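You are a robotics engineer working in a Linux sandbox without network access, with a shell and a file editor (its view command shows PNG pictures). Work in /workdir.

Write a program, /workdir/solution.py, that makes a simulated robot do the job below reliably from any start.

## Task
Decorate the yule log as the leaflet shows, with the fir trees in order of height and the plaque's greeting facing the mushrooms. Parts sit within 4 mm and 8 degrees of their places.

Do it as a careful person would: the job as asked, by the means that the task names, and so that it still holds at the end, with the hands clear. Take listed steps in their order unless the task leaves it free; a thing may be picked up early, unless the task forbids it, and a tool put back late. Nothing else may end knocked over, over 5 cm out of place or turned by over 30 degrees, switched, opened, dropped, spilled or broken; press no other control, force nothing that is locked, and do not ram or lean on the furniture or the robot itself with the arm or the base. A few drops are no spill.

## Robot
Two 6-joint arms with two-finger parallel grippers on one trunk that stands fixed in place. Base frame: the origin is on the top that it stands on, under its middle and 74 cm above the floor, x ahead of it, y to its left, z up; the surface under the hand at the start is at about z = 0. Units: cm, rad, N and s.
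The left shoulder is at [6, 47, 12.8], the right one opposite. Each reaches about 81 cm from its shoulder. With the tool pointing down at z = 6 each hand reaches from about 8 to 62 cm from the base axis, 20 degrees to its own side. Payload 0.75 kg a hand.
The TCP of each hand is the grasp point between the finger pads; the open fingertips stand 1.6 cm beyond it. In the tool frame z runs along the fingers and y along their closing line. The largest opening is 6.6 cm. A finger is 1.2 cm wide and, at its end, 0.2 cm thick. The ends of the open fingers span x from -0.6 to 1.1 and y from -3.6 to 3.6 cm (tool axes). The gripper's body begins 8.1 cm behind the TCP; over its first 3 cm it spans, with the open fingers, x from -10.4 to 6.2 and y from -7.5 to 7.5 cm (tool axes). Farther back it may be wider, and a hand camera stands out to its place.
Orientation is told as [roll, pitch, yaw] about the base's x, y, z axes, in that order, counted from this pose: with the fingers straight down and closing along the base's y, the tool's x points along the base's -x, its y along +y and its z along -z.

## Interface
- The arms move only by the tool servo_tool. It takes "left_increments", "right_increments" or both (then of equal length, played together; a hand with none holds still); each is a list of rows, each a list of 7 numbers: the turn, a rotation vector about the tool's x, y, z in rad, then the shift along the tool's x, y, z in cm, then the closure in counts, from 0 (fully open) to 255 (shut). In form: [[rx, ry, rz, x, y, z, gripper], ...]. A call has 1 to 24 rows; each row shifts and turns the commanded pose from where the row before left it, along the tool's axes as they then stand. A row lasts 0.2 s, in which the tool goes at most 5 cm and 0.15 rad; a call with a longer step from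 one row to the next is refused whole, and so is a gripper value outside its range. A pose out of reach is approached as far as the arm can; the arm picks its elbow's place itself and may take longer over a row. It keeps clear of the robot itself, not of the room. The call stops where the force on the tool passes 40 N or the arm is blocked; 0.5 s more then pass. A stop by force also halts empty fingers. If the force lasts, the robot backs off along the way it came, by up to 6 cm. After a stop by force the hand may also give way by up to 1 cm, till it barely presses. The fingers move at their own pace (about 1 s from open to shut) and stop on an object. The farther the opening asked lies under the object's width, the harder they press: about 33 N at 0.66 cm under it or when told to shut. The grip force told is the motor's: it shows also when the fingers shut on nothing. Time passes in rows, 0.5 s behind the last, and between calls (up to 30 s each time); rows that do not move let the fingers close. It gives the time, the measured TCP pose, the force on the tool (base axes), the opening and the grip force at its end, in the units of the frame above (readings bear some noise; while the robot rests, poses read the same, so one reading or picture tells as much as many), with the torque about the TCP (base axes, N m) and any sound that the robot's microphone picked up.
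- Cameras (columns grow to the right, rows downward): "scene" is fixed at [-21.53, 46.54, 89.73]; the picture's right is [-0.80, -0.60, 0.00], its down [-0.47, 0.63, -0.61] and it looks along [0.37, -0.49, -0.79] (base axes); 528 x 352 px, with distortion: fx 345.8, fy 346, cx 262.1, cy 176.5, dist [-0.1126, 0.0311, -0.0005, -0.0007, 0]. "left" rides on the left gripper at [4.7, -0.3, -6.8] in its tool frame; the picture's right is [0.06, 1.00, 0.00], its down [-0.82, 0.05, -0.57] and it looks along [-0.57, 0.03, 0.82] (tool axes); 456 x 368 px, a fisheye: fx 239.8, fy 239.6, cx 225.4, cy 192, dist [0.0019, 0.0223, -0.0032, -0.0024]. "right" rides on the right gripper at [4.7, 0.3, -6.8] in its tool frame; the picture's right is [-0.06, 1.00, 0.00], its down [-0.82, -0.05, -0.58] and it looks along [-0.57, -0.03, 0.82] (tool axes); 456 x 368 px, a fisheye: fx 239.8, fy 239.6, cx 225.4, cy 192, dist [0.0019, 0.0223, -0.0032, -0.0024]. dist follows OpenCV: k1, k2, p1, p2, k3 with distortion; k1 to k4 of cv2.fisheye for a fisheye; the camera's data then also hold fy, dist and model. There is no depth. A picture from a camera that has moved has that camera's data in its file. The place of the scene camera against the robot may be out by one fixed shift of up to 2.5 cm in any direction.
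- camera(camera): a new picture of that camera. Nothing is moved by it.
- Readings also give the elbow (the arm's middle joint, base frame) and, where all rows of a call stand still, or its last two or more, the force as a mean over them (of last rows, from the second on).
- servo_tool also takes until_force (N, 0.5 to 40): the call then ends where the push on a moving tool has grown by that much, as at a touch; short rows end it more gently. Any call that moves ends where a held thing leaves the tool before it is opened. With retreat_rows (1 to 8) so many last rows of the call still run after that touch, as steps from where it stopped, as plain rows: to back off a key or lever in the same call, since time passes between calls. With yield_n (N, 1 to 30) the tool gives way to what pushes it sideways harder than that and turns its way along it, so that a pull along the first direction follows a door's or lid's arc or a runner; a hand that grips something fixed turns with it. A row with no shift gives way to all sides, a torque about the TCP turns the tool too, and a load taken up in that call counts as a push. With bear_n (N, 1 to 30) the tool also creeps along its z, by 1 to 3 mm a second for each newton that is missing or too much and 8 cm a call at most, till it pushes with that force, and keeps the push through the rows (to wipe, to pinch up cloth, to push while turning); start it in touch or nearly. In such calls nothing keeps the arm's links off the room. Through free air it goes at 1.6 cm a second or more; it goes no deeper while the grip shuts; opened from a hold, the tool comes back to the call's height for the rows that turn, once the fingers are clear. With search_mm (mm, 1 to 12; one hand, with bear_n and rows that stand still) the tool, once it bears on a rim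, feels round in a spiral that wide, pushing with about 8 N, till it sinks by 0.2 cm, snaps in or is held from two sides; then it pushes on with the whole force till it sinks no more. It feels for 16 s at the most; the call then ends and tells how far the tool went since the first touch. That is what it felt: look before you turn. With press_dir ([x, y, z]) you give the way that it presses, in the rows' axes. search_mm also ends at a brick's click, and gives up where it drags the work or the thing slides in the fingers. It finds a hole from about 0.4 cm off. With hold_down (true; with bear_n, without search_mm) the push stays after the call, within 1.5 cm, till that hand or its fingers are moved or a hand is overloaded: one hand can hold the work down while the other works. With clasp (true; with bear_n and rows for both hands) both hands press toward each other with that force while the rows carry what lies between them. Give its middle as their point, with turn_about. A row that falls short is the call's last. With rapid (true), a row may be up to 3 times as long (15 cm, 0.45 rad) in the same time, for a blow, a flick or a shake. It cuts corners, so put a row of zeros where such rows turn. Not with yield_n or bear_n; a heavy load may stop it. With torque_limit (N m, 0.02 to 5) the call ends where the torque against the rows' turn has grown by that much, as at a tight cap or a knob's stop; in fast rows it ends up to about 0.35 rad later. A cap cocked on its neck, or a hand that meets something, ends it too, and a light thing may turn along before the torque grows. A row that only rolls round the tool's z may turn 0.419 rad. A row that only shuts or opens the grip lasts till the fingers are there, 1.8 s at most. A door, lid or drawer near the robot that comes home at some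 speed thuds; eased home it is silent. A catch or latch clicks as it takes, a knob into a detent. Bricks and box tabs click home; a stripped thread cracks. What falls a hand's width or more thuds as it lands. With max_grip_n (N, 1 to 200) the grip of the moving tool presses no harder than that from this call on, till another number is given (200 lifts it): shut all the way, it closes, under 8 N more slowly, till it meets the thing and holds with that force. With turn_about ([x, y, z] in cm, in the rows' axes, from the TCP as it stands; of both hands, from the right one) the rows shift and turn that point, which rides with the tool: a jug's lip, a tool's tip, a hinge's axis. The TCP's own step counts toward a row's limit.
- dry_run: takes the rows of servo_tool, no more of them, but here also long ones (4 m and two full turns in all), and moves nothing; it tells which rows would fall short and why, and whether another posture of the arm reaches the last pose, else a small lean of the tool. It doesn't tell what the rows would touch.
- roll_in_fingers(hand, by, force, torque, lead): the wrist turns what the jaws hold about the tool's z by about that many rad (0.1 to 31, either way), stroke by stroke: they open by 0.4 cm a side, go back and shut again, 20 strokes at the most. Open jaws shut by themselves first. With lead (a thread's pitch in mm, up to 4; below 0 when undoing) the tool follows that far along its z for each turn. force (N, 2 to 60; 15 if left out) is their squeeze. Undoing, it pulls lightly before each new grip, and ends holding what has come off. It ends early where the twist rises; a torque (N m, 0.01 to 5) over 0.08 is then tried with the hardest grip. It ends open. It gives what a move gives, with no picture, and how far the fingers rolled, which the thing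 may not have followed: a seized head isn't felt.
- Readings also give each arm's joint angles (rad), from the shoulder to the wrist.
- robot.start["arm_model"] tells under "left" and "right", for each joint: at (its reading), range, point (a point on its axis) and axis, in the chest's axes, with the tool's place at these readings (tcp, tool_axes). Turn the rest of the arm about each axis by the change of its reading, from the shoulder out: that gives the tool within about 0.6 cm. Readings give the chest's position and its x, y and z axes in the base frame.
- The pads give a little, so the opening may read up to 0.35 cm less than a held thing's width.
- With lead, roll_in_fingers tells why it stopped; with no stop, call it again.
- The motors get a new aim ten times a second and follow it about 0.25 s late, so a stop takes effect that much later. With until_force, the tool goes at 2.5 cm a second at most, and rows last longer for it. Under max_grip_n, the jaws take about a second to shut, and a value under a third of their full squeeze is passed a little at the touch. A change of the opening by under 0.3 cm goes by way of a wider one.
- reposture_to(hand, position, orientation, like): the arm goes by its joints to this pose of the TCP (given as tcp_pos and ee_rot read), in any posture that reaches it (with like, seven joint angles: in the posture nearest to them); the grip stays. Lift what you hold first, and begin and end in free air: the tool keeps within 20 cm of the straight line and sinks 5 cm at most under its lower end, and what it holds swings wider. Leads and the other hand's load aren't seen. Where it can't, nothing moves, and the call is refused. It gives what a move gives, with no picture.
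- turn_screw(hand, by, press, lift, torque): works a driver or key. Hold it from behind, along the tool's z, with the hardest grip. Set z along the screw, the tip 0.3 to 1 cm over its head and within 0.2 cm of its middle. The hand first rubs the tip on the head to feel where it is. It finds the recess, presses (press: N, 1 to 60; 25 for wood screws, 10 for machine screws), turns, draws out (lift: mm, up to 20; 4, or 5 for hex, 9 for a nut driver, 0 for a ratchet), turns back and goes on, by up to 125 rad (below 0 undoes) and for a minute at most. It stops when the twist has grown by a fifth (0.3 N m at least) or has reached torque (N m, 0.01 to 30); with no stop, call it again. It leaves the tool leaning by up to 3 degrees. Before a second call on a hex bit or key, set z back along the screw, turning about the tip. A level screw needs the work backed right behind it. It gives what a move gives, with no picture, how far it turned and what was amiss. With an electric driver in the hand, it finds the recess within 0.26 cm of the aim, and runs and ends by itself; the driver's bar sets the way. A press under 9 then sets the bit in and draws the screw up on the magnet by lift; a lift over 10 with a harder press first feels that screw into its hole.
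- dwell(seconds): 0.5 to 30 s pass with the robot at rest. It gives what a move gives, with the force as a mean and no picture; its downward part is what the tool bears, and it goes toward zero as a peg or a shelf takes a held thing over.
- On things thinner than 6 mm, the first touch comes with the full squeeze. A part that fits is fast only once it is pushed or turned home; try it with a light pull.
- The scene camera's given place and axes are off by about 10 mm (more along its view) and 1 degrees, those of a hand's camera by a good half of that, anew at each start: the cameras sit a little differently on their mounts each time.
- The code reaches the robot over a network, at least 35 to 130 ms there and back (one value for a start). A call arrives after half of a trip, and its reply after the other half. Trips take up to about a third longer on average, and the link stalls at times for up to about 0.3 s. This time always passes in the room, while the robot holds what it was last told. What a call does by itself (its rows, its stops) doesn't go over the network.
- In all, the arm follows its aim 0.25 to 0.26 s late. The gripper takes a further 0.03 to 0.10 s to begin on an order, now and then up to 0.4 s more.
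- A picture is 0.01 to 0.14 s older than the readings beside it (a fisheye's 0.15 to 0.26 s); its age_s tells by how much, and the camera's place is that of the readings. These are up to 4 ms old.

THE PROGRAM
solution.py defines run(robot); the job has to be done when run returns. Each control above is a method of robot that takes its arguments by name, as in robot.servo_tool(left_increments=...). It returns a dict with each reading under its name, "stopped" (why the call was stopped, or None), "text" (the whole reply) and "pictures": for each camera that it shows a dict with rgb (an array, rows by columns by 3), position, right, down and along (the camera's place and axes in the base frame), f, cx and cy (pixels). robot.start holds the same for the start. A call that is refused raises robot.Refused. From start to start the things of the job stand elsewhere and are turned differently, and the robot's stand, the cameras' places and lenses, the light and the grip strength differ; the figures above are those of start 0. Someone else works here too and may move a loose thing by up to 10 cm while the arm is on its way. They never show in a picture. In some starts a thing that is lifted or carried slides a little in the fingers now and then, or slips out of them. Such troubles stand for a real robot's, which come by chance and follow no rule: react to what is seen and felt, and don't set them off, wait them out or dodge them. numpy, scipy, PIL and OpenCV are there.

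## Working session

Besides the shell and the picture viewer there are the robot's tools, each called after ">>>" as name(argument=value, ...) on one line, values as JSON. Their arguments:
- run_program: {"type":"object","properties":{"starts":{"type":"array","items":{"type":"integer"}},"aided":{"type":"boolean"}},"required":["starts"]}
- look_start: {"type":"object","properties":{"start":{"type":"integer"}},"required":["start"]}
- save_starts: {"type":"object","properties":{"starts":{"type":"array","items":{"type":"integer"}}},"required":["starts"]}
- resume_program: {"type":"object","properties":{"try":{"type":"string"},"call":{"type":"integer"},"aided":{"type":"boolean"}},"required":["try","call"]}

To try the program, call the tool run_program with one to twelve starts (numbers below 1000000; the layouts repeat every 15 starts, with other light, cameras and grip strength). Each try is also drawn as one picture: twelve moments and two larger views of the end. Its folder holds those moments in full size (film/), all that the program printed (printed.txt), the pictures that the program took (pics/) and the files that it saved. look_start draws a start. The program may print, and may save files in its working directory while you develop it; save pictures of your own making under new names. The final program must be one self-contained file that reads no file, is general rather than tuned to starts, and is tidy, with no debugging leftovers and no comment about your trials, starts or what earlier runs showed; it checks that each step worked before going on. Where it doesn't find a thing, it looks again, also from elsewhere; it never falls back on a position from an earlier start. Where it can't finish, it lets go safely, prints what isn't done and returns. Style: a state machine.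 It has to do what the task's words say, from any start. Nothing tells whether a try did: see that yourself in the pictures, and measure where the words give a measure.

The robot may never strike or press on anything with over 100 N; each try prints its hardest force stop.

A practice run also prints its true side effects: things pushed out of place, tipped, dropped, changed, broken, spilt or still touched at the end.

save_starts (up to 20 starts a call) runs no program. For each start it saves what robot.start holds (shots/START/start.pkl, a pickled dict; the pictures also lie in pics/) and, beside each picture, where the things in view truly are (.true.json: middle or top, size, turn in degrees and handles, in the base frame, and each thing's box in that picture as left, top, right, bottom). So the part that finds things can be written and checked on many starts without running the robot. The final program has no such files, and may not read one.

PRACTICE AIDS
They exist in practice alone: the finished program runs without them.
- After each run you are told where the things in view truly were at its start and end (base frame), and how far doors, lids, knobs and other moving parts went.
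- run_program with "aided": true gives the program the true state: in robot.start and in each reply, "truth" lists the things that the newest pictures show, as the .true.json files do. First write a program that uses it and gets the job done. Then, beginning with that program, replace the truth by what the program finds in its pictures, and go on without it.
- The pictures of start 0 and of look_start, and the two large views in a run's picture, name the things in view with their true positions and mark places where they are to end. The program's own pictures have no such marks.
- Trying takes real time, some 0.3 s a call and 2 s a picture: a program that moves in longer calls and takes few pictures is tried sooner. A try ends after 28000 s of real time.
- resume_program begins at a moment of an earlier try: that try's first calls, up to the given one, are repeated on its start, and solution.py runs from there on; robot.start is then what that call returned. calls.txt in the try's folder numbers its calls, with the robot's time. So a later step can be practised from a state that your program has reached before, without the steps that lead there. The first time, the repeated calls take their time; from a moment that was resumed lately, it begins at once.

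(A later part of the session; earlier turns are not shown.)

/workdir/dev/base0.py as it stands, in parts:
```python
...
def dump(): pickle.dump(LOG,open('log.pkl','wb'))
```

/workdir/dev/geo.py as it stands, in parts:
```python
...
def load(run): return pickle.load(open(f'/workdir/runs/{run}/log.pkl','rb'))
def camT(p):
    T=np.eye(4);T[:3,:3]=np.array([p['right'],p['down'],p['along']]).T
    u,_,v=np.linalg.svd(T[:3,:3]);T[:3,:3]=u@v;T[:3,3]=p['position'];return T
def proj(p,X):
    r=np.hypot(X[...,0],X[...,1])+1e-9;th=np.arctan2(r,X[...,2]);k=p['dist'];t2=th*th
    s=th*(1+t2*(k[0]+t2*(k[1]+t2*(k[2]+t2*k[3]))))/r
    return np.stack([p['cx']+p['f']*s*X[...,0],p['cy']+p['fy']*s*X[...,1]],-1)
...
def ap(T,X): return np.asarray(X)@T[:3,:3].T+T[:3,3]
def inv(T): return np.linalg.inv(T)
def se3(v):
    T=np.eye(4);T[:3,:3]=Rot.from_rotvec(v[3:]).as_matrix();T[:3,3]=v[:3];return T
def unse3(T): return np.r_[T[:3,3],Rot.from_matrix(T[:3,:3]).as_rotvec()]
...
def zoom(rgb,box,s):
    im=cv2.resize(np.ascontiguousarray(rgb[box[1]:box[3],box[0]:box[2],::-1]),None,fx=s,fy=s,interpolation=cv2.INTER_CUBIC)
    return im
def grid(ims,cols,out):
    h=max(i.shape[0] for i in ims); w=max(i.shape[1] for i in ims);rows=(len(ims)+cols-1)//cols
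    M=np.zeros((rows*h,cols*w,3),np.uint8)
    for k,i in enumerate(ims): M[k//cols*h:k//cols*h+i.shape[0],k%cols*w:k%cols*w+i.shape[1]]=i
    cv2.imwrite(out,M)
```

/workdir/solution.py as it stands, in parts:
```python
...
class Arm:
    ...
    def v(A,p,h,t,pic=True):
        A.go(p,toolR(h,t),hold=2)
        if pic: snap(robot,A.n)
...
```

View /workdir/view/a.png

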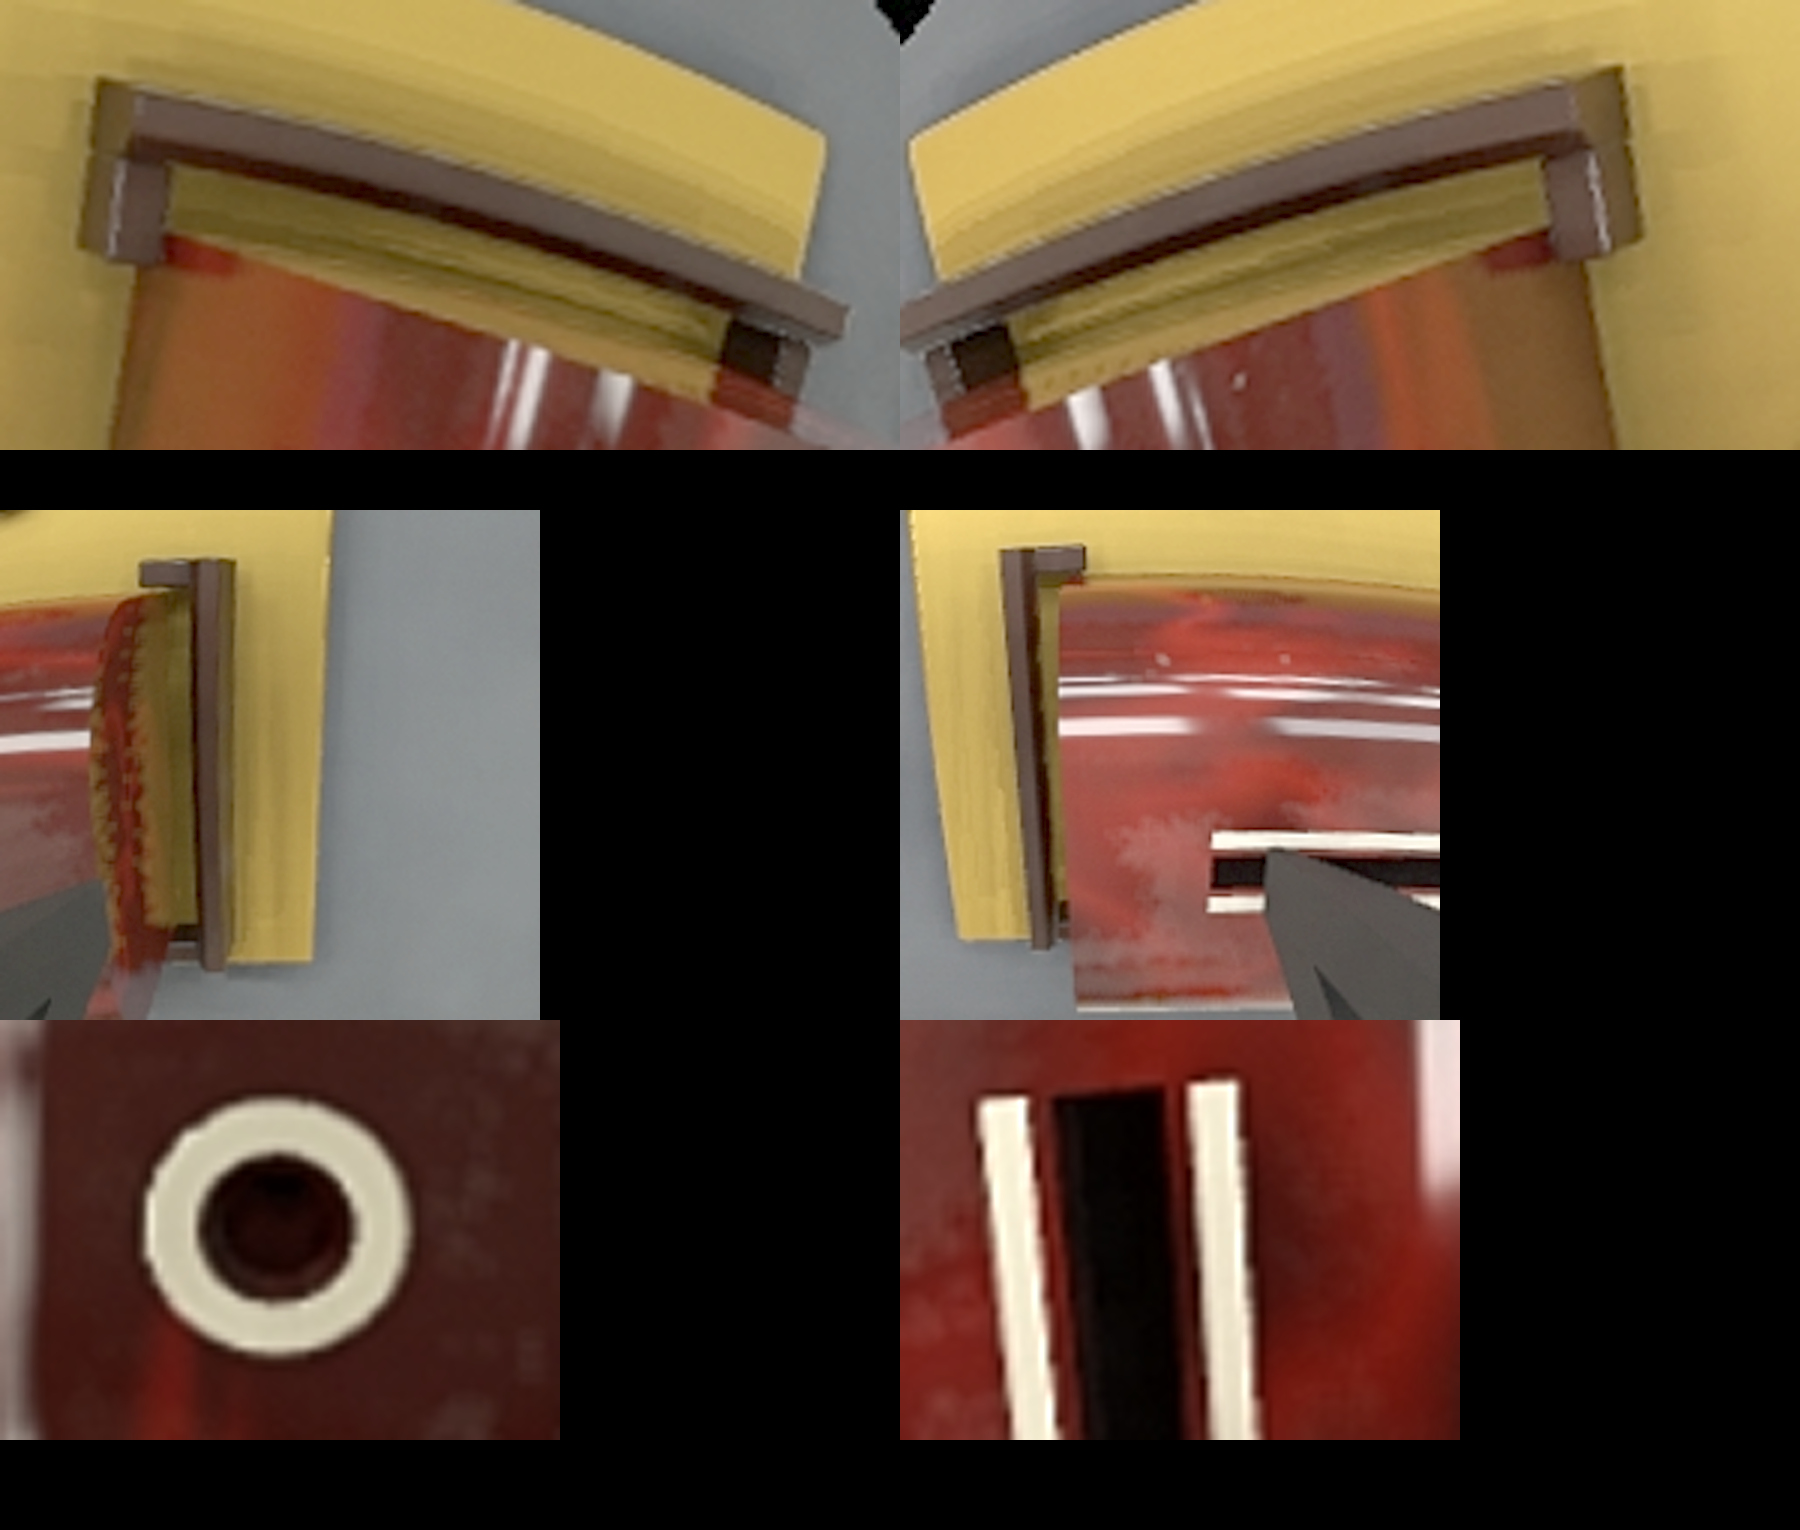

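View /workdir/view/b.png

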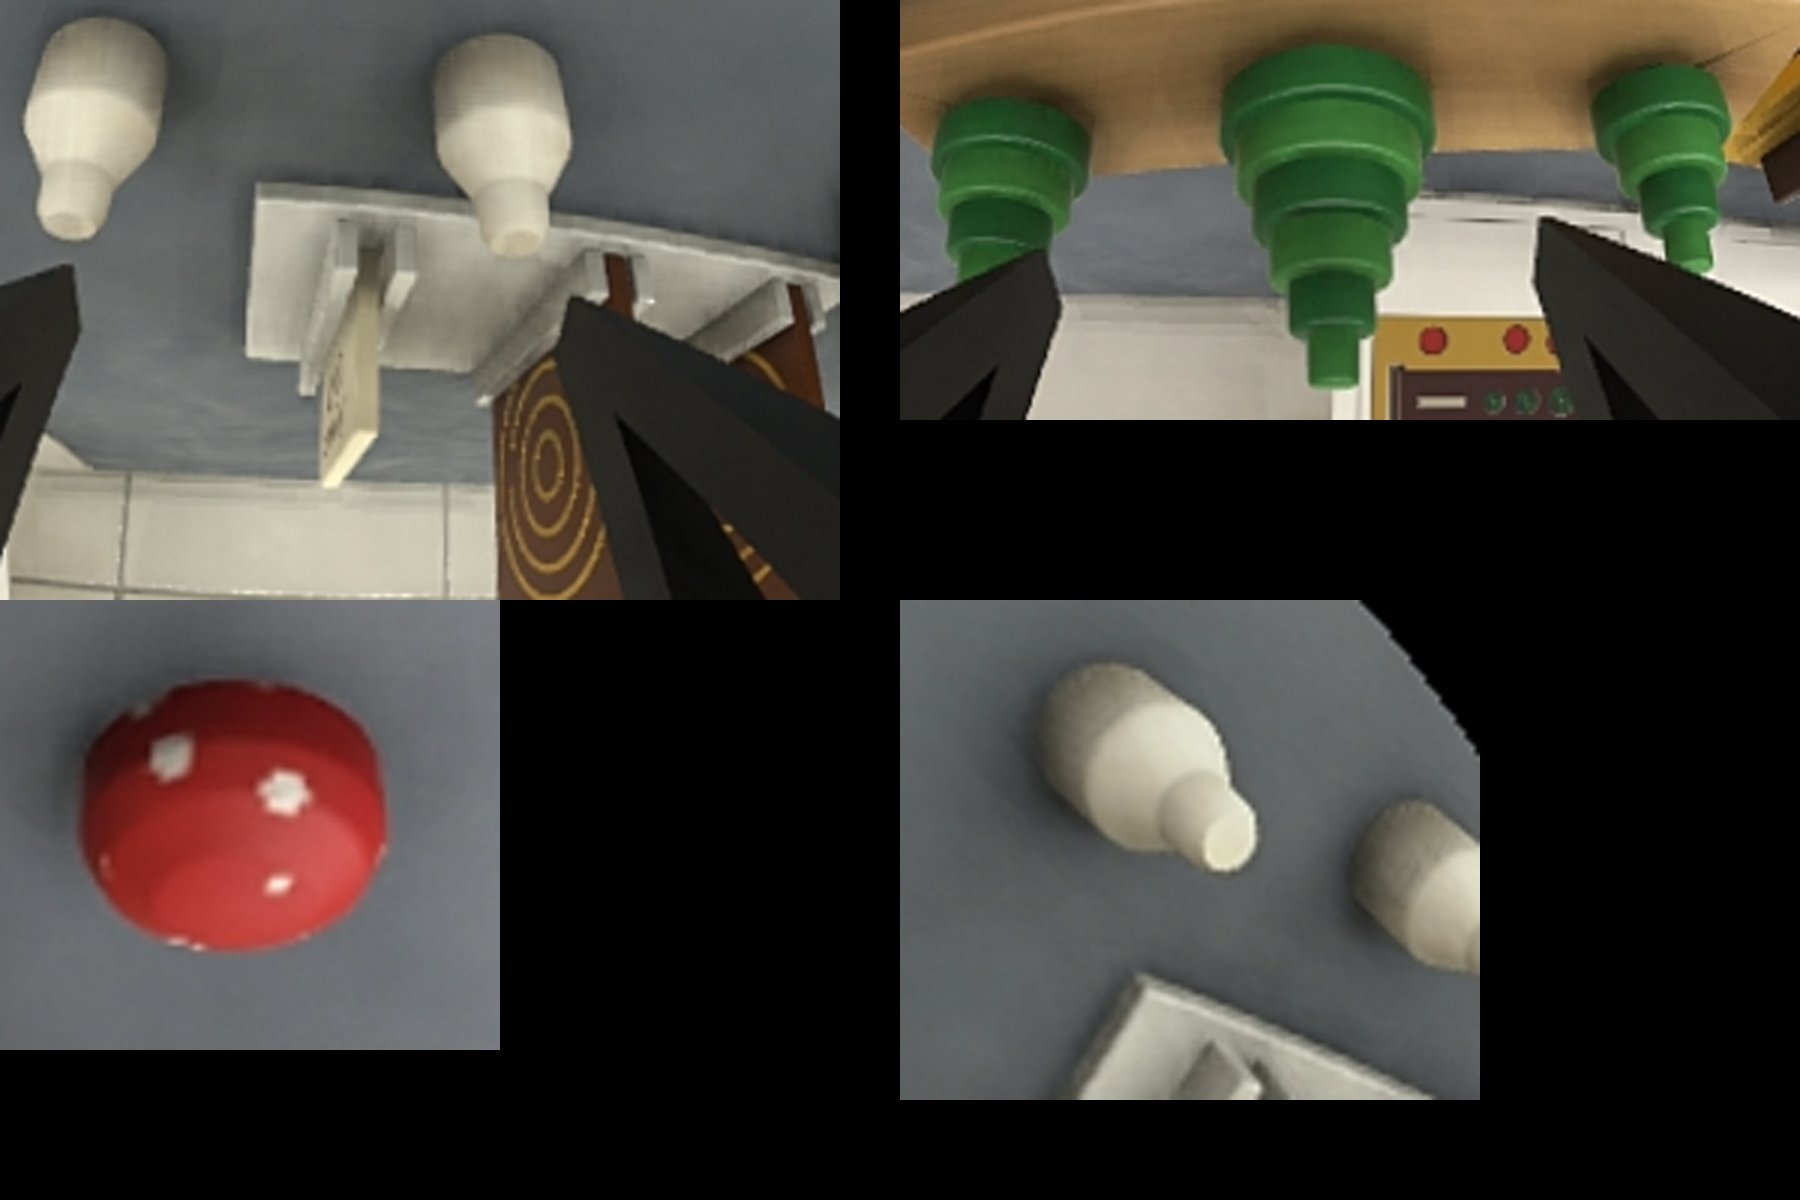

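```bash
cd /workdir/dev; cat > ba.py <<'EOF'
from geo import *
from scipy.optimize import least_squares
np.set_printoptions(precision=2,suppress=True,linewidth=150)
G=dict(zb=.6,hx=3.,h1=9.3,h2=4.3,h3=0.,zt=7.6,ro=.95,ri=.55,s0=-3.6,s1=-10.2,so=.8,si=.5,rx=-4.8,r1=8.5,r2=3,r3=-8.,Ro=1.6,Ri=1.15,rz=1.1,bx=8.,by=16.,wy=14.,wx=4.7,wz=2.2,lw=3.8)
def line(a,b,n,out,ch,tag):
    a=np.array(a,float);b=np.array(b,float);t=(np.arange(n)+.5)/n
    return [(a+(b-a)*k,(b-a)/np.linalg.norm(b-a),np.array(out,float),ch,tag) for k in t]
def circ(c,r,n,sg,ch,tag):
    o=[]
    for a in np.arange(n)*2*np.pi/n:
        d=np.array([np.cos(a),np.sin(a),0]);o.append((np.array(c)+r*d,np.array([-d[1],d[0],0]),sg*d,ch,tag))
    return o
def model(g,cam):
    E=[]
    for s in(1,-1):
        z=g['zb'] if s*cam[0]<8 else 0
        E+=line([s*g['bx'],-15.5,z],[s*g['bx'],15.5,z],24,[s,0,0],0,'board')
        z=g['zb'] if s*cam[1]<16 else 0
        E+=line([-7.5,s*g['by'],z],[7.5,s*g['by'],z],14,[0,s,0],0,'board')
        z=g['wz'] if s*cam[1]<14 else g['zb']
        E+=line([g['hx']-4.2,s*g['wy'],z],[g['hx']+4.2,s*g['wy'],z],10,[0,-s,0],0,'wall')
        for x,o in((g['so'],s),(g['si'],-s)):
            E+=line([g['hx']+s*x,g['s0']-.2,g['zt']],[g['hx']+s*x,g['s1']+.2,g['zt']],8,[o,0,0],1,'slot')
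        for y,o in((g['s0'],1),(g['s1'],-1)):
            E+=line([g['hx']+s*g['si'],y,g['zt']],[g['hx']+s*g['so'],y,g['zt']],1,[0,o,0],1,'slot')*3
    for k in'123':
        E+=circ([g['hx'],g['h'+k],g['zt']],g['ro'],16,1,1,'hole')+circ([g['hx'],g['h'+k],g['zt']],g['ri'],10,-1,1,'hole')
        c=np.array([g['rx'],g['r'+k],0])
        for r,sg,n in((g['Ro'],-1,16),(g['Ri'],1,12)):
            for e in circ(c,r,n,sg,0,'ring'):
                e[0][2]=g['zb'] if (cam-e[0])@(-e[2])>0 else g['rz'];E.append(e)
    return [np.array([e[i] for e in E]) for i in range(5)]
def hitbox(X,cam,lo,hi):
    d=cam-X;t1=(lo-X)/d;t2=(hi-X)/d
    a=np.minimum(t1,t2).max(1);b=np.maximum(t1,t2).min(1);return (b>np.maximum(a,0.01))&(a<1)
def feats(p):
    f=p['rgb'].astype(np.float32)
    dark=cv2.dilate(((f.max(2)<62)&(f.max(2)-f.min(2)<14)).astype(np.uint8),np.ones((1,1)))
    dark=cv2.dilate(cv2.morphologyEx(dark,cv2.MORPH_OPEN,np.ones((11,11))),np.ones((11,11)))
    return [cv2.GaussianBlur(x,(0,0),.7) for x in (f[...,1]-f[...,2],f[...,2]*.5+f[...,1]*.5)],dark
def geom(p,T,M):
    Ti=inv(T);uv=proj(p,ap(Ti,M[0]));t=proj(p,ap(Ti,M[0]+.01*M[1]))-uv;o=proj(p,ap(Ti,M[0]+.01*M[2]))-uv
    n=np.c_[t[:,1],-t[:,0]];n/=np.linalg.norm(n,axis=1)[:,None];n*=np.sign((n*o).sum(1))[:,None];return uv,n
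def samp(f,uv): return cv2.remap(f,uv[...,0].astype(np.float32),uv[...,1].astype(np.float32),cv2.INTER_CUBIC,borderMode=cv2.BORDER_REPLICATE)
def measure(p,F,T,M,half):
    uv,n=geom(p,T,M);s=np.arange(-half-1,half+1.01,.5);q=uv[:,None]+s[None,:,None]*n[:,None]
    pr=np.where(M[3][:,None]==0,samp(F[0][0],q),samp(F[0][1],q));g=pr[:,:-2]-pr[:,2:];s=s[1:-1]
    k=np.argmax(g*np.exp(-.5*(s/half)**2),1);i=np.arange(len(k));k=np.clip(k,1,len(s)-2)
    for _ in range(2): k=np.clip(k+(g[i,k+1]>g[i,k])-1*(g[i,k-1]>g[i,k]),1,len(s)-2)
    a,b,c=g[i,k-1],g[i,k],g[i,k+1];d=s[k]+.5*np.clip(.5*(a-c)/np.minimum(a-2*b+c,-1e-6),-1,1)
    e=uv+d[:,None]*n;ok=(b>np.where(M[3]==0,5,12))&(e[:,0]>4)&(e[:,0]<451)&(e[:,1]>4)&(e[:,1]<363)
    ok&=~hitbox(M[0],T[:3,3],np.array([-.9,-12.8,.7]),np.array([6.9,12.8,7.5]))
    ok&=F[1][np.clip(e[:,1].astype(int),0,367),np.clip(e[:,0].astype(int),0,455)]==0
    return e,n,ok,d
def fit(p,F,T,g,halves):
    for h in halves:
        M=model(g,T[:3,3]);e,n,ok,d=measure(p,F,T,M,h)
        f=lambda v:np.r_[((proj(p,ap(inv(T@se3(v)),M[0][ok]))-e[ok])*n[ok]).sum(1),v[:3]*3,v[3:]*20]
        T=T@se3(least_squares(f,np.zeros(6),loss='cauchy',f_scale=max(h/5,.4),max_nfev=12).x)
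    e,n,ok,d=measure(p,F,T,M,2);return T,(ok&(abs(d)<1.2)).sum()
def draw(p,T,M,s=2,ok=None):
    im=zoom(p['rgb'],(0,0,456,368),s);uv,n=geom(p,T,M)
    for k,u in enumerate(uv):
        if abs(u).max()<999: cv2.circle(im,tuple(np.round((u+.5)*s-.5).astype(int).tolist()),1,(0,255,0) if ok is None or ok[k] else (255,0,255),-1)
    return im
if __name__=='__main__':
    V=[]
    for run in('003_start0','004_start7'):
        for j,d in enumerate(load(run)):
            c,r=d[1],d[2]
            if c=='scene':continue
            lg=[x for x in r['truth'] if x['name']=='yule log']
            if not lg: continue
            p=r['pictures'][c];T=camT(p);T[:3,3]-=[*lg[0]['centre'][:2],0];F=feats(p);best=(0,0)
            for a in(-.08,-.04,0,.04,.08):
                for b in(-.05,0,.05):
                    x=fit(p,F,T@se3(np.r_[0,0,0,a,b,0]),G,[12,8,5,3])
                    if x[1]>best[1]:best=x
            print(run,j,c,best[1],end=' | ')
            if best[1]>90:V.append(dict(run=run,j=j,c=c,p=p,F=F,T0=T,T=best[0],last=d[3] if len(d)>3 else None))
    pickle.dump(V,open('V.pkl','wb'))
    grid([draw(v['p'],v['T'],model(G,v['T'][:3,3]),1) for v in V[::2]][:12],4,'../view/a.png')
EOF
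time python3 ba.py
```

```text
003_start0 0 left 168 | 003_start0 1 left 159 | 003_start0 2 left 107 | 003_start0 3 left 138 | 003_start0 4 left 155 | 003_start0 5 left 126 | 003_start0 6 left 58 | 003_start0 7 left 37 | 003_start0 8 left 194 | 003_start0 9 left 80 | 003_start0 10 right 166 | 003_start0 11 right 141 | 003_start0 12 right 188 | 003_start0 13 right 75 | 003_start0 14 right 15 | 003_start0 15 right 218 | 003_start0 16 right 105 | 004_start7 0 left 166 | 004_start7 1 left 122 | 004_start7 2 left 89 | 004_start7 3 left 87 | 004_start7 4 left 55 | 004_start7 5 left 70 | 004_start7 6 left 92 | 004_start7 7 left 138 | 004_start7 8 left 51 | 004_start7 9 left 25 | 004_start7 10 left 6 | 004_start7 11 left 17 | 004_start7 12 left 13 | 004_start7 13 right 161 | 004_start7 14 right 112 | 004_start7 15 right 97 | 004_start7 16 right 96 | 004_start7 17 right 61 | 004_start7 18 right 79 | 004_start7 19 right 116 | 004_start7 20 right 149 | 004_start7 21 right 81 | 004_start7 22 right 37 | 004_start7 23 right 27 | 004_start7 24 right 104 | 004_start7 25 left 107 | 004_start7 26 right 68 | /workdir/dev/ba.py:34: RuntimeWarning: divide by zero encountered in divide
  d=cam-X;t1=(lo-X)/d;t2=(hi-X)/d

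real	0m39.229s
user	0m38.893s
sys	0m0.340s
```

View /workdir/view/a.png

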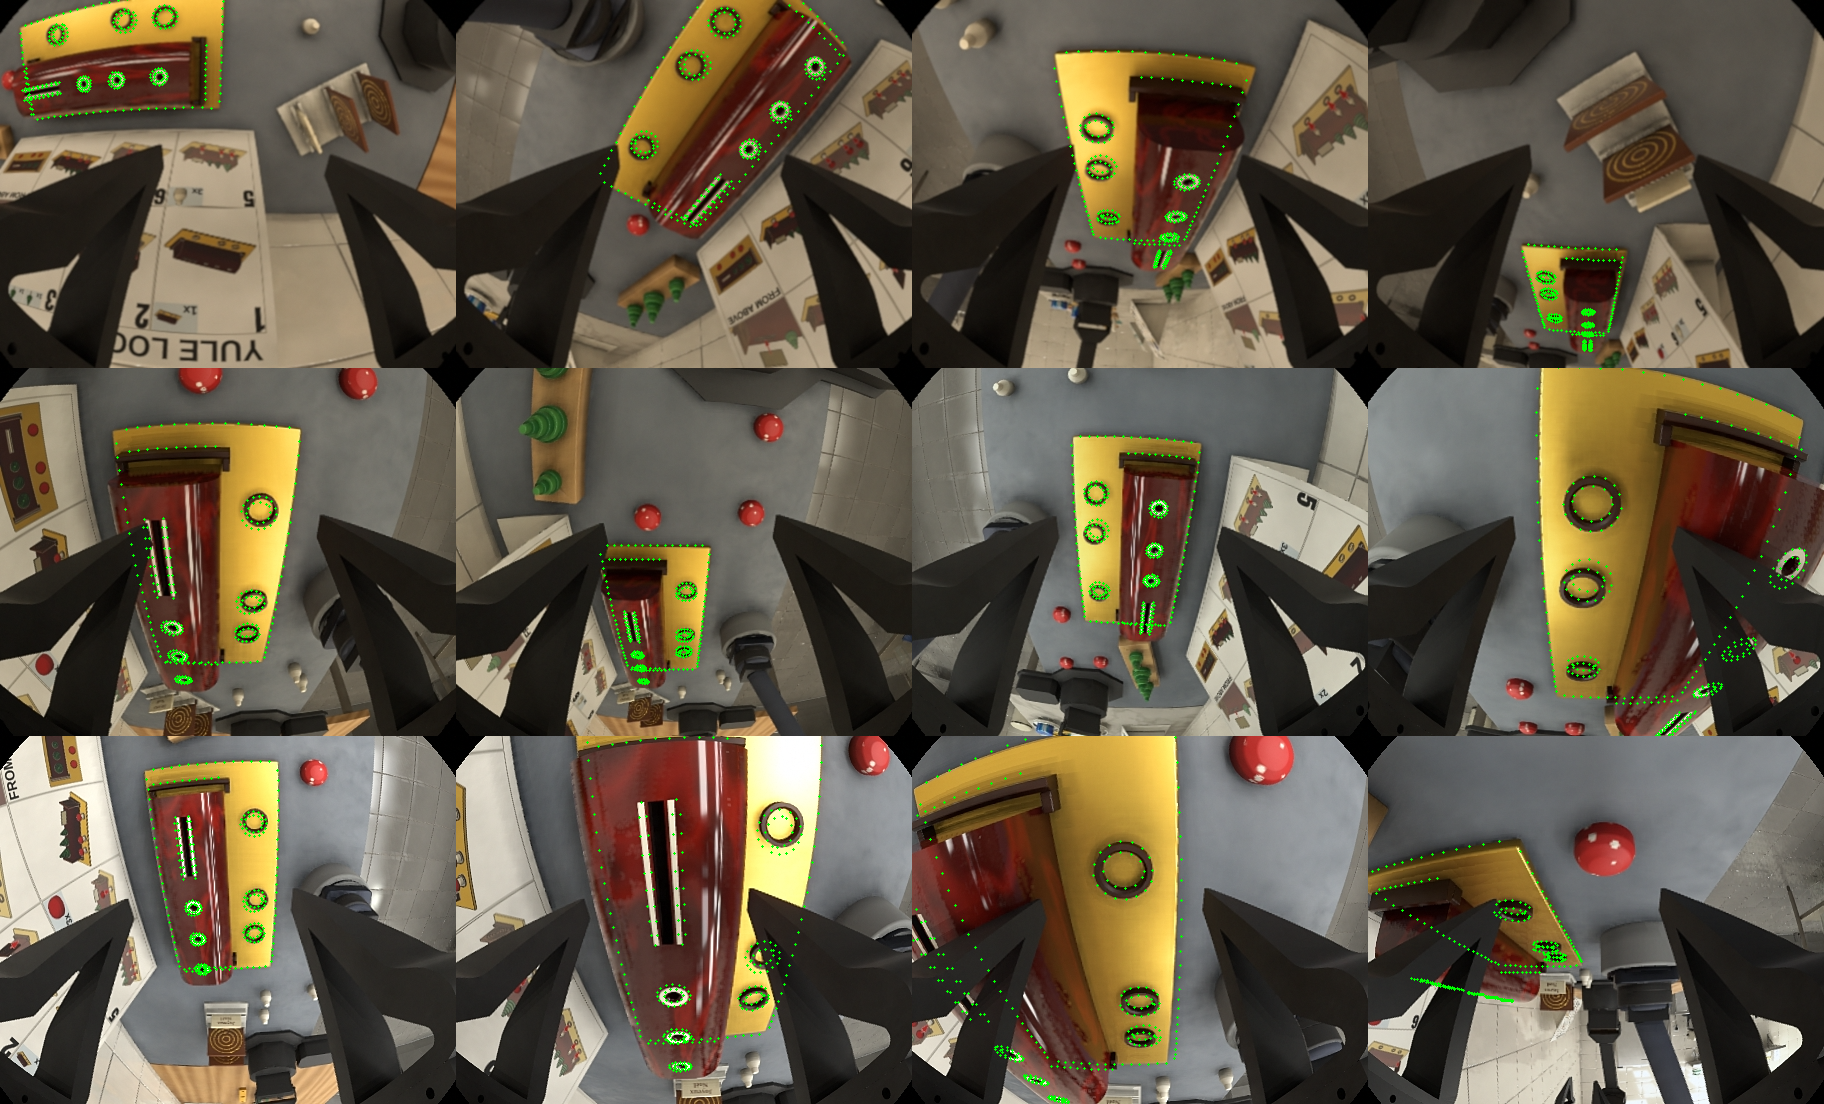

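```bash
cd /workdir/dev; cat > ba2.py <<'EOF'
from ba import *
import warnings; warnings.simplefilter('ignore')
def ba(V,G,keys,halves,model=model,measure=measure):
    for h in halves:
        nk=len(keys);A=np.zeros((nk+6*len(V),)*2);b=np.zeros(len(A));rs=[]
        for i,v in enumerate(V):
            p,T=v['p'],v['T'];cam=T[:3,3];M=model(G,cam);e,n,ok,d=measure(p,v['F'],T,M,h)
            f=lambda X,T:((proj(p,ap(inv(T),X[ok]))-e[ok])*n[ok]).sum(1)
            r=f(M[0],T);J=np.zeros((len(r),len(A)))
            for k,key in enumerate(keys):
                g=dict(G);g[key]+=1e-4;J[:,k]=(f(model(g,cam)[0],T)-r)/1e-4
            for k in range(6): J[:,nk+6*i+k]=(f(M[0],T@se3(np.eye(6)[k]*1e-5))-r)/1e-5
            w=1/(1+(r/max(h/4,.5))**2);A+=J.T@(J*w[:,None]);b-=J.T@(w*r);rs.append(r)
        x=np.linalg.solve(A+np.diag(np.r_[np.ones(nk)*3,np.tile([3,3,3,300,300,300],len(V))]),b)
        for k,key in enumerate(keys):G[key]+=x[k]
        for i,v in enumerate(V):v['T']=v['T']@se3(x[nk+6*i:nk+6*i+6])
    print('med',np.median(abs(np.concatenate(rs))),{k:round(float(x),2) for k,x in G.items()})
if __name__=='__main__':
    V=pickle.load(open('V.pkl','rb'))
    keys=[k for k in G if k not in('bx','by','zt','wx','lw')]
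    ba([v for v in V if v['T'][2,3]>19],G,keys,[6,6,6,6,5,5,5,4,4,3,3,2,2])
    V=[]
    for run in('003_start0','004_start7'):
        for j,d in enumerate(load(run)):
            c,r=d[1],d[2]
            if c=='scene':continue
            lg=[x for x in r['truth'] if x['name']=='yule log']
            if not lg: continue
            p=r['pictures'][c];T=camT(p);T[:3,3]-=[*lg[0]['centre'][:2],0];F=feats(p);best=(0,0)
            for a in(-.08,-.04,0,.04,.08):
                for b in(-.05,0,.05):
                    x=fit(p,F,T@se3(np.r_[0,0,0,a,b,0]),G,[12,8,5,3])
                    if x[1]>best[1]:best=x
            if best[1]>105:V.append(dict(run=run,j=j,c=c,p=p,F=F,T0=T,T=best[0],n=best[1],last=d[3] if len(d)>3 else None))
    ba(V,G,keys,[3,3,3,2,2,2,2])
    pickle.dump((V,G),open('V2.pkl','wb'))
    for v in V:
        print(v['run'],v['j'],v['c'],v['n'],'cam',v['T0'][:3,3],'dpos',v['T'][:3,3]-v['T0'][:3,3],'drot(base)',np.degrees(Rot.from_matrix(v['T'][:3,:3]@v['T0'][:3,:3].T).as_rotvec()),'drot(cam)',np.degrees(unse3(inv(v['T0'])@v['T'])[3:]))
EOF
time python3 ba2.py
```

```text
med 0.22925925254821297 {'zb': 0.62, 'hx': 2.47, 'h1': 9.35, 'h2': 4.24, 'h3': -0.28, 'zt': 7.6, 'ro': 0.84, 'ri': 0.44, 's0': -4.02, 's1': -10.4, 'so': 0.69, 'si': 0.37, 'rx': -5.09, 'r1': 8.55, 'r2': 2.52, 'r3': -8.54, 'Ro': 1.53, 'Ri': 1.12, 'rz': 1.16, 'bx': 8.0, 'by': 16.0, 'wy': 14.0, 'wx': 4.7, 'wz': 1.59, 'lw': 3.8}
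med 0.2325944751501121 {'zb': 0.7, 'hx': 2.55, 'h1': 9.34, 'h2': 4.23, 'h3': -0.29, 'zt': 7.6, 'ro': 0.84, 'ri': 0.45, 's0': -4.03, 's1': -10.4, 'so': 0.68, 'si': 0.38, 'rx': -5.08, 'r1': 8.54, 'r2': 2.51, 'r3': -8.54, 'Ro': 1.53, 'Ri': 1.14, 'rz': 1.26, 'bx': 8.0, 'by': 16.0, 'wy': 14.01, 'wx': 4.7, 'wz': 1.08, 'lw': 3.8}
003_start0 0 left 235 cam [-0.71 16.3  34.6 ] dpos [ 0.23 -0.46 -0.28] drot(base) [-0.26  0.57 -0.95] drot(cam) [ 0.56 -0.74  0.67]
003_start0 1 left 245 cam [-0.73 12.29 31.17] dpos [-0.79  0.06 -0.3 ] drot(base) [ 0.15  0.29 -0.87] drot(cam) [ 0.17 -0.73  0.55]
003_start0 2 left 217 cam [-6.74  4.23 27.21] dpos [-0.51 -0.3  -0.36] drot(base) [ 0.01  0.46 -0.94] drot(cam) [ 0.25 -0.85  0.55]
003_start0 3 left 239 cam [-2.72 14.73 21.35] dpos [-0.81  0.06 -0.37] drot(base) [ 0.18  0.35 -0.53] drot(cam) [ 0.2  -0.58  0.25]
003_start0 4 left 239 cam [-0.8  22.8  18.59] dpos [-0.81  0.09 -0.13] drot(base) [ 0.25 -0.27 -0.61] drot(cam) [ 0.25 -0.33  0.58]
003_start0 5 left 161 cam [-7.39 26.89 28.52] dpos [-0.23 -0.4  -0.33] drot(base) [-0.1  -0.13 -0.66] drot(cam) [-0.14 -0.46  0.47]
003_start0 8 left 225 cam [ 3.09 43.07 24.43] dpos [-0.83  0.34 -0.17] drot(base) [-0.07  0.19 -0.87] drot(cam) [-0.06 -0.66  0.6 ]
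003_start0 10 right 249 cam [ -0.82 -13.03  30.88] dpos [ 0.85  0.01 -0.22] drot(base) [-1.03  0.52  4.53] drot(cam) [ 1.03  2.97 -3.46]
003_start0 11 right 235 cam [ -2.59 -16.35  21.33] dpos [ 0.87  0.03 -0.29] drot(base) [-0.97  0.61  4.52] drot(cam) [ 0.97  3.02 -3.42]
003_start0 12 right 234 cam [  1.32 -24.68  18.59] dpos [ 0.79  0.12 -0.22] drot(base) [-0.9  -0.95  4.57] drot(cam) [ 0.92  3.15 -3.44]
003_start0 15 right 248 cam [ -4.79 -33.    28.58] dpos [ 0.67 -0.15 -0.21] drot(base) [-1.04  0.27  4.43] drot(cam) [ 0.99  2.76 -3.49]
003_start0 16 right 112 cam [-11.69 -29.71  15.01] dpos [ 0.72 -0.13 -0.31] drot(base) [-1.11 -0.14  4.42] drot(cam) [ 1.05  2.45 -3.7 ]
004_start7 0 left 249 cam [-0.87 17.4  31.15] dpos [ 0.39  0.65 -0.06] drot(base) [ 2.03 -0.22 -0.06] drot(cam) [2.01 0.24 0.26]
004_start7 1 left 223 cam [ 1.92 13.91 22.04] dpos [0.42 0.66 0.03] drot(base) [ 2.02 -0.15 -0.08] drot(cam) [2.   0.2  0.22]
004_start7 2 left 212 cam [ 2.19 10.97 18.08] dpos [ 0.4   0.68 -0.1 ] drot(base) [ 2.06 -0.11 -0.12] drot(cam) [2.05 0.12 0.25]
004_start7 3 left 160 cam [ 2.11 15.76 18.06] dpos [0.4  0.64 0.03] drot(base) [ 2.01 -0.2  -0.18] drot(cam) [1.99 0.22 0.3 ]
004_start7 6 left 170 cam [-5.94 12.35 13.54] dpos [ 0.42  0.7  -0.16] drot(base) [ 2.07 -0.69 -0.05] drot(cam) [2.02 0.63 0.53]
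004_start7 7 left 221 cam [ 0.15 22.23 13.55] dpos [ 0.26  0.72 -0.17] drot(base) [ 1.97  0.05 -0.08] drot(cam) [ 1.97 -0.02  0.11]
004_start7 13 right 248 cam [ -1.15 -12.67  31.08] dpos [-0.48 -0.58 -0.12] drot(base) [-0.66  0.68  1.01] drot(cam) [ 0.69  1.11 -0.47]
004_start7 14 right 231 cam [ 1.83 -9.3  21.94] dpos [-0.35 -0.62 -0.1 ] drot(base) [-0.63  0.97  0.75] drot(cam) [ 0.67  1.16 -0.29]
004_start7 15 right 183 cam [  2.04 -10.2   16.72] dpos [-0.34 -0.57 -0.17] drot(base) [-0.64  0.75  0.54] drot(cam) [ 0.68  0.89 -0.05]
004_start7 16 right 157 cam [  1.99 -15.14  18.32] dpos [-0.35 -0.61 -0.13] drot(base) [-0.49  1.01  0.53] drot(cam) [ 0.54  1.1  -0.18]
004_start7 19 right 170 cam [ -5.73 -12.43  13.31] dpos [-0.39 -0.66 -0.28] drot(base) [-0.82  0.3   0.37] drot(cam) [ 0.83  0.42 -0.16]
004_start7 20 right 193 cam [  0.81 -22.32  13.44] dpos [-0.31 -0.6  -0.31] drot(base) [-0.39  0.68  0.32] drot(cam) [0.43 0.69 0.24]
004_start7 24 right 117 cam [-12.51 -25.04   9.56] dpos [-0.63 -0.59 -0.59] drot(base) [-1.07 -1.36 -1.12] drot(cam) [ 0.96 -1.55 -0.96]
004_start7 25 left 140 cam [-1.22 16.96 23.37] dpos [ 0.15  0.4  -0.41] drot(base) [ 1.57  0.28 -0.78] drot(cam) [ 1.6  -0.74 -0.18]
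real	0m49.582s
user	1m9.342s
sys	0m0.270s
```

```bash
cd /workdir/dev; cat > wire.py <<'EOF'
from ba import *
def poly(im,p,T,pts,box,s,col=(0,255,0),closed=False):
    pts=np.array(pts,float)
    if closed: pts=np.r_[pts,pts[:1]]
    X=np.concatenate([np.linspace(a,b,10) for a,b in zip(pts[:-1],pts[1:])])
    uv=(proj(p,ap(inv(T),X))-box[:2]+.5)*s-.5
    cv2.polylines(im,[np.round(uv*16).astype(np.int32)],False,col,1,cv2.LINE_AA,4)
def boxw(im,p,T,lo,hi,box,s,col):
    for z in(lo[2],hi[2]): poly(im,p,T,[[lo[0],lo[1],z],[hi[0],lo[1],z],[hi[0],hi[1],z],[lo[0],hi[1],z]],box,s,col,True)
    for x in(lo[0],hi[0]):
        for y in(lo[1],hi[1]): poly(im,p,T,[[x,y,lo[2]],[x,y,hi[2]]],box,s,col)
def gam(im): return np.clip(255*(im/255.)**0.6,0,255).astype(np.uint8)
EOF
python3 - <<'EOF'
from wire import *
V,G=pickle.load(open('V2.pkl','rb'))
G.update(zb=.6,hx=2.5,rz=1.2)
W={(v['run'][:3],v['j']):v for v in V}
for v in V: v['T']=fit(v['p'],v['F'],v['T'],dict(G,wy=100),[3,2,2])[0]
ims=[]
for key,box,s in[(('004',6),(275,30,445,110),5),(('004',19),(0,25,170,105),5),(('004',3),(140,135,310,215),5),(('004',16),(135,120,305,200),5),(('004',7),(165,140,345,280),4.7),(('004',20),(115,135,295,275),4.7)]:
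    v=W[key];p,T=v['p'],v['T'];im=gam(zoom(p['rgb'],box,s));sg=1 if v['c']=='left' else -1
    boxw(im,p,T,[2.5-4.7,sg*13.4,.6],[2.5+4.7,sg*14.0,2.4],box,s,(0,255,0))
    for q in(1,-1): boxw(im,p,T,[2.5+q*4.15,sg*12.5,.6],[2.5+q*4.7,sg*13.4,1.8],box,s,(255,255,0))
    prof=[[2.5-4,sg*12.5,.6]]+[[2.5-1-3*np.cos(a),sg*12.5,4.6+3*np.sin(a)] for a in np.linspace(0,np.pi/2,8)]
    prof+=[[5-x,y,z] for x,y,z in prof[::-1]]
    poly(im,p,T,prof,box,s,(255,0,255),True)
    ims.append(im)
grid(ims,2,'../view/a.png')
EOF
```

```text
(no output)
```

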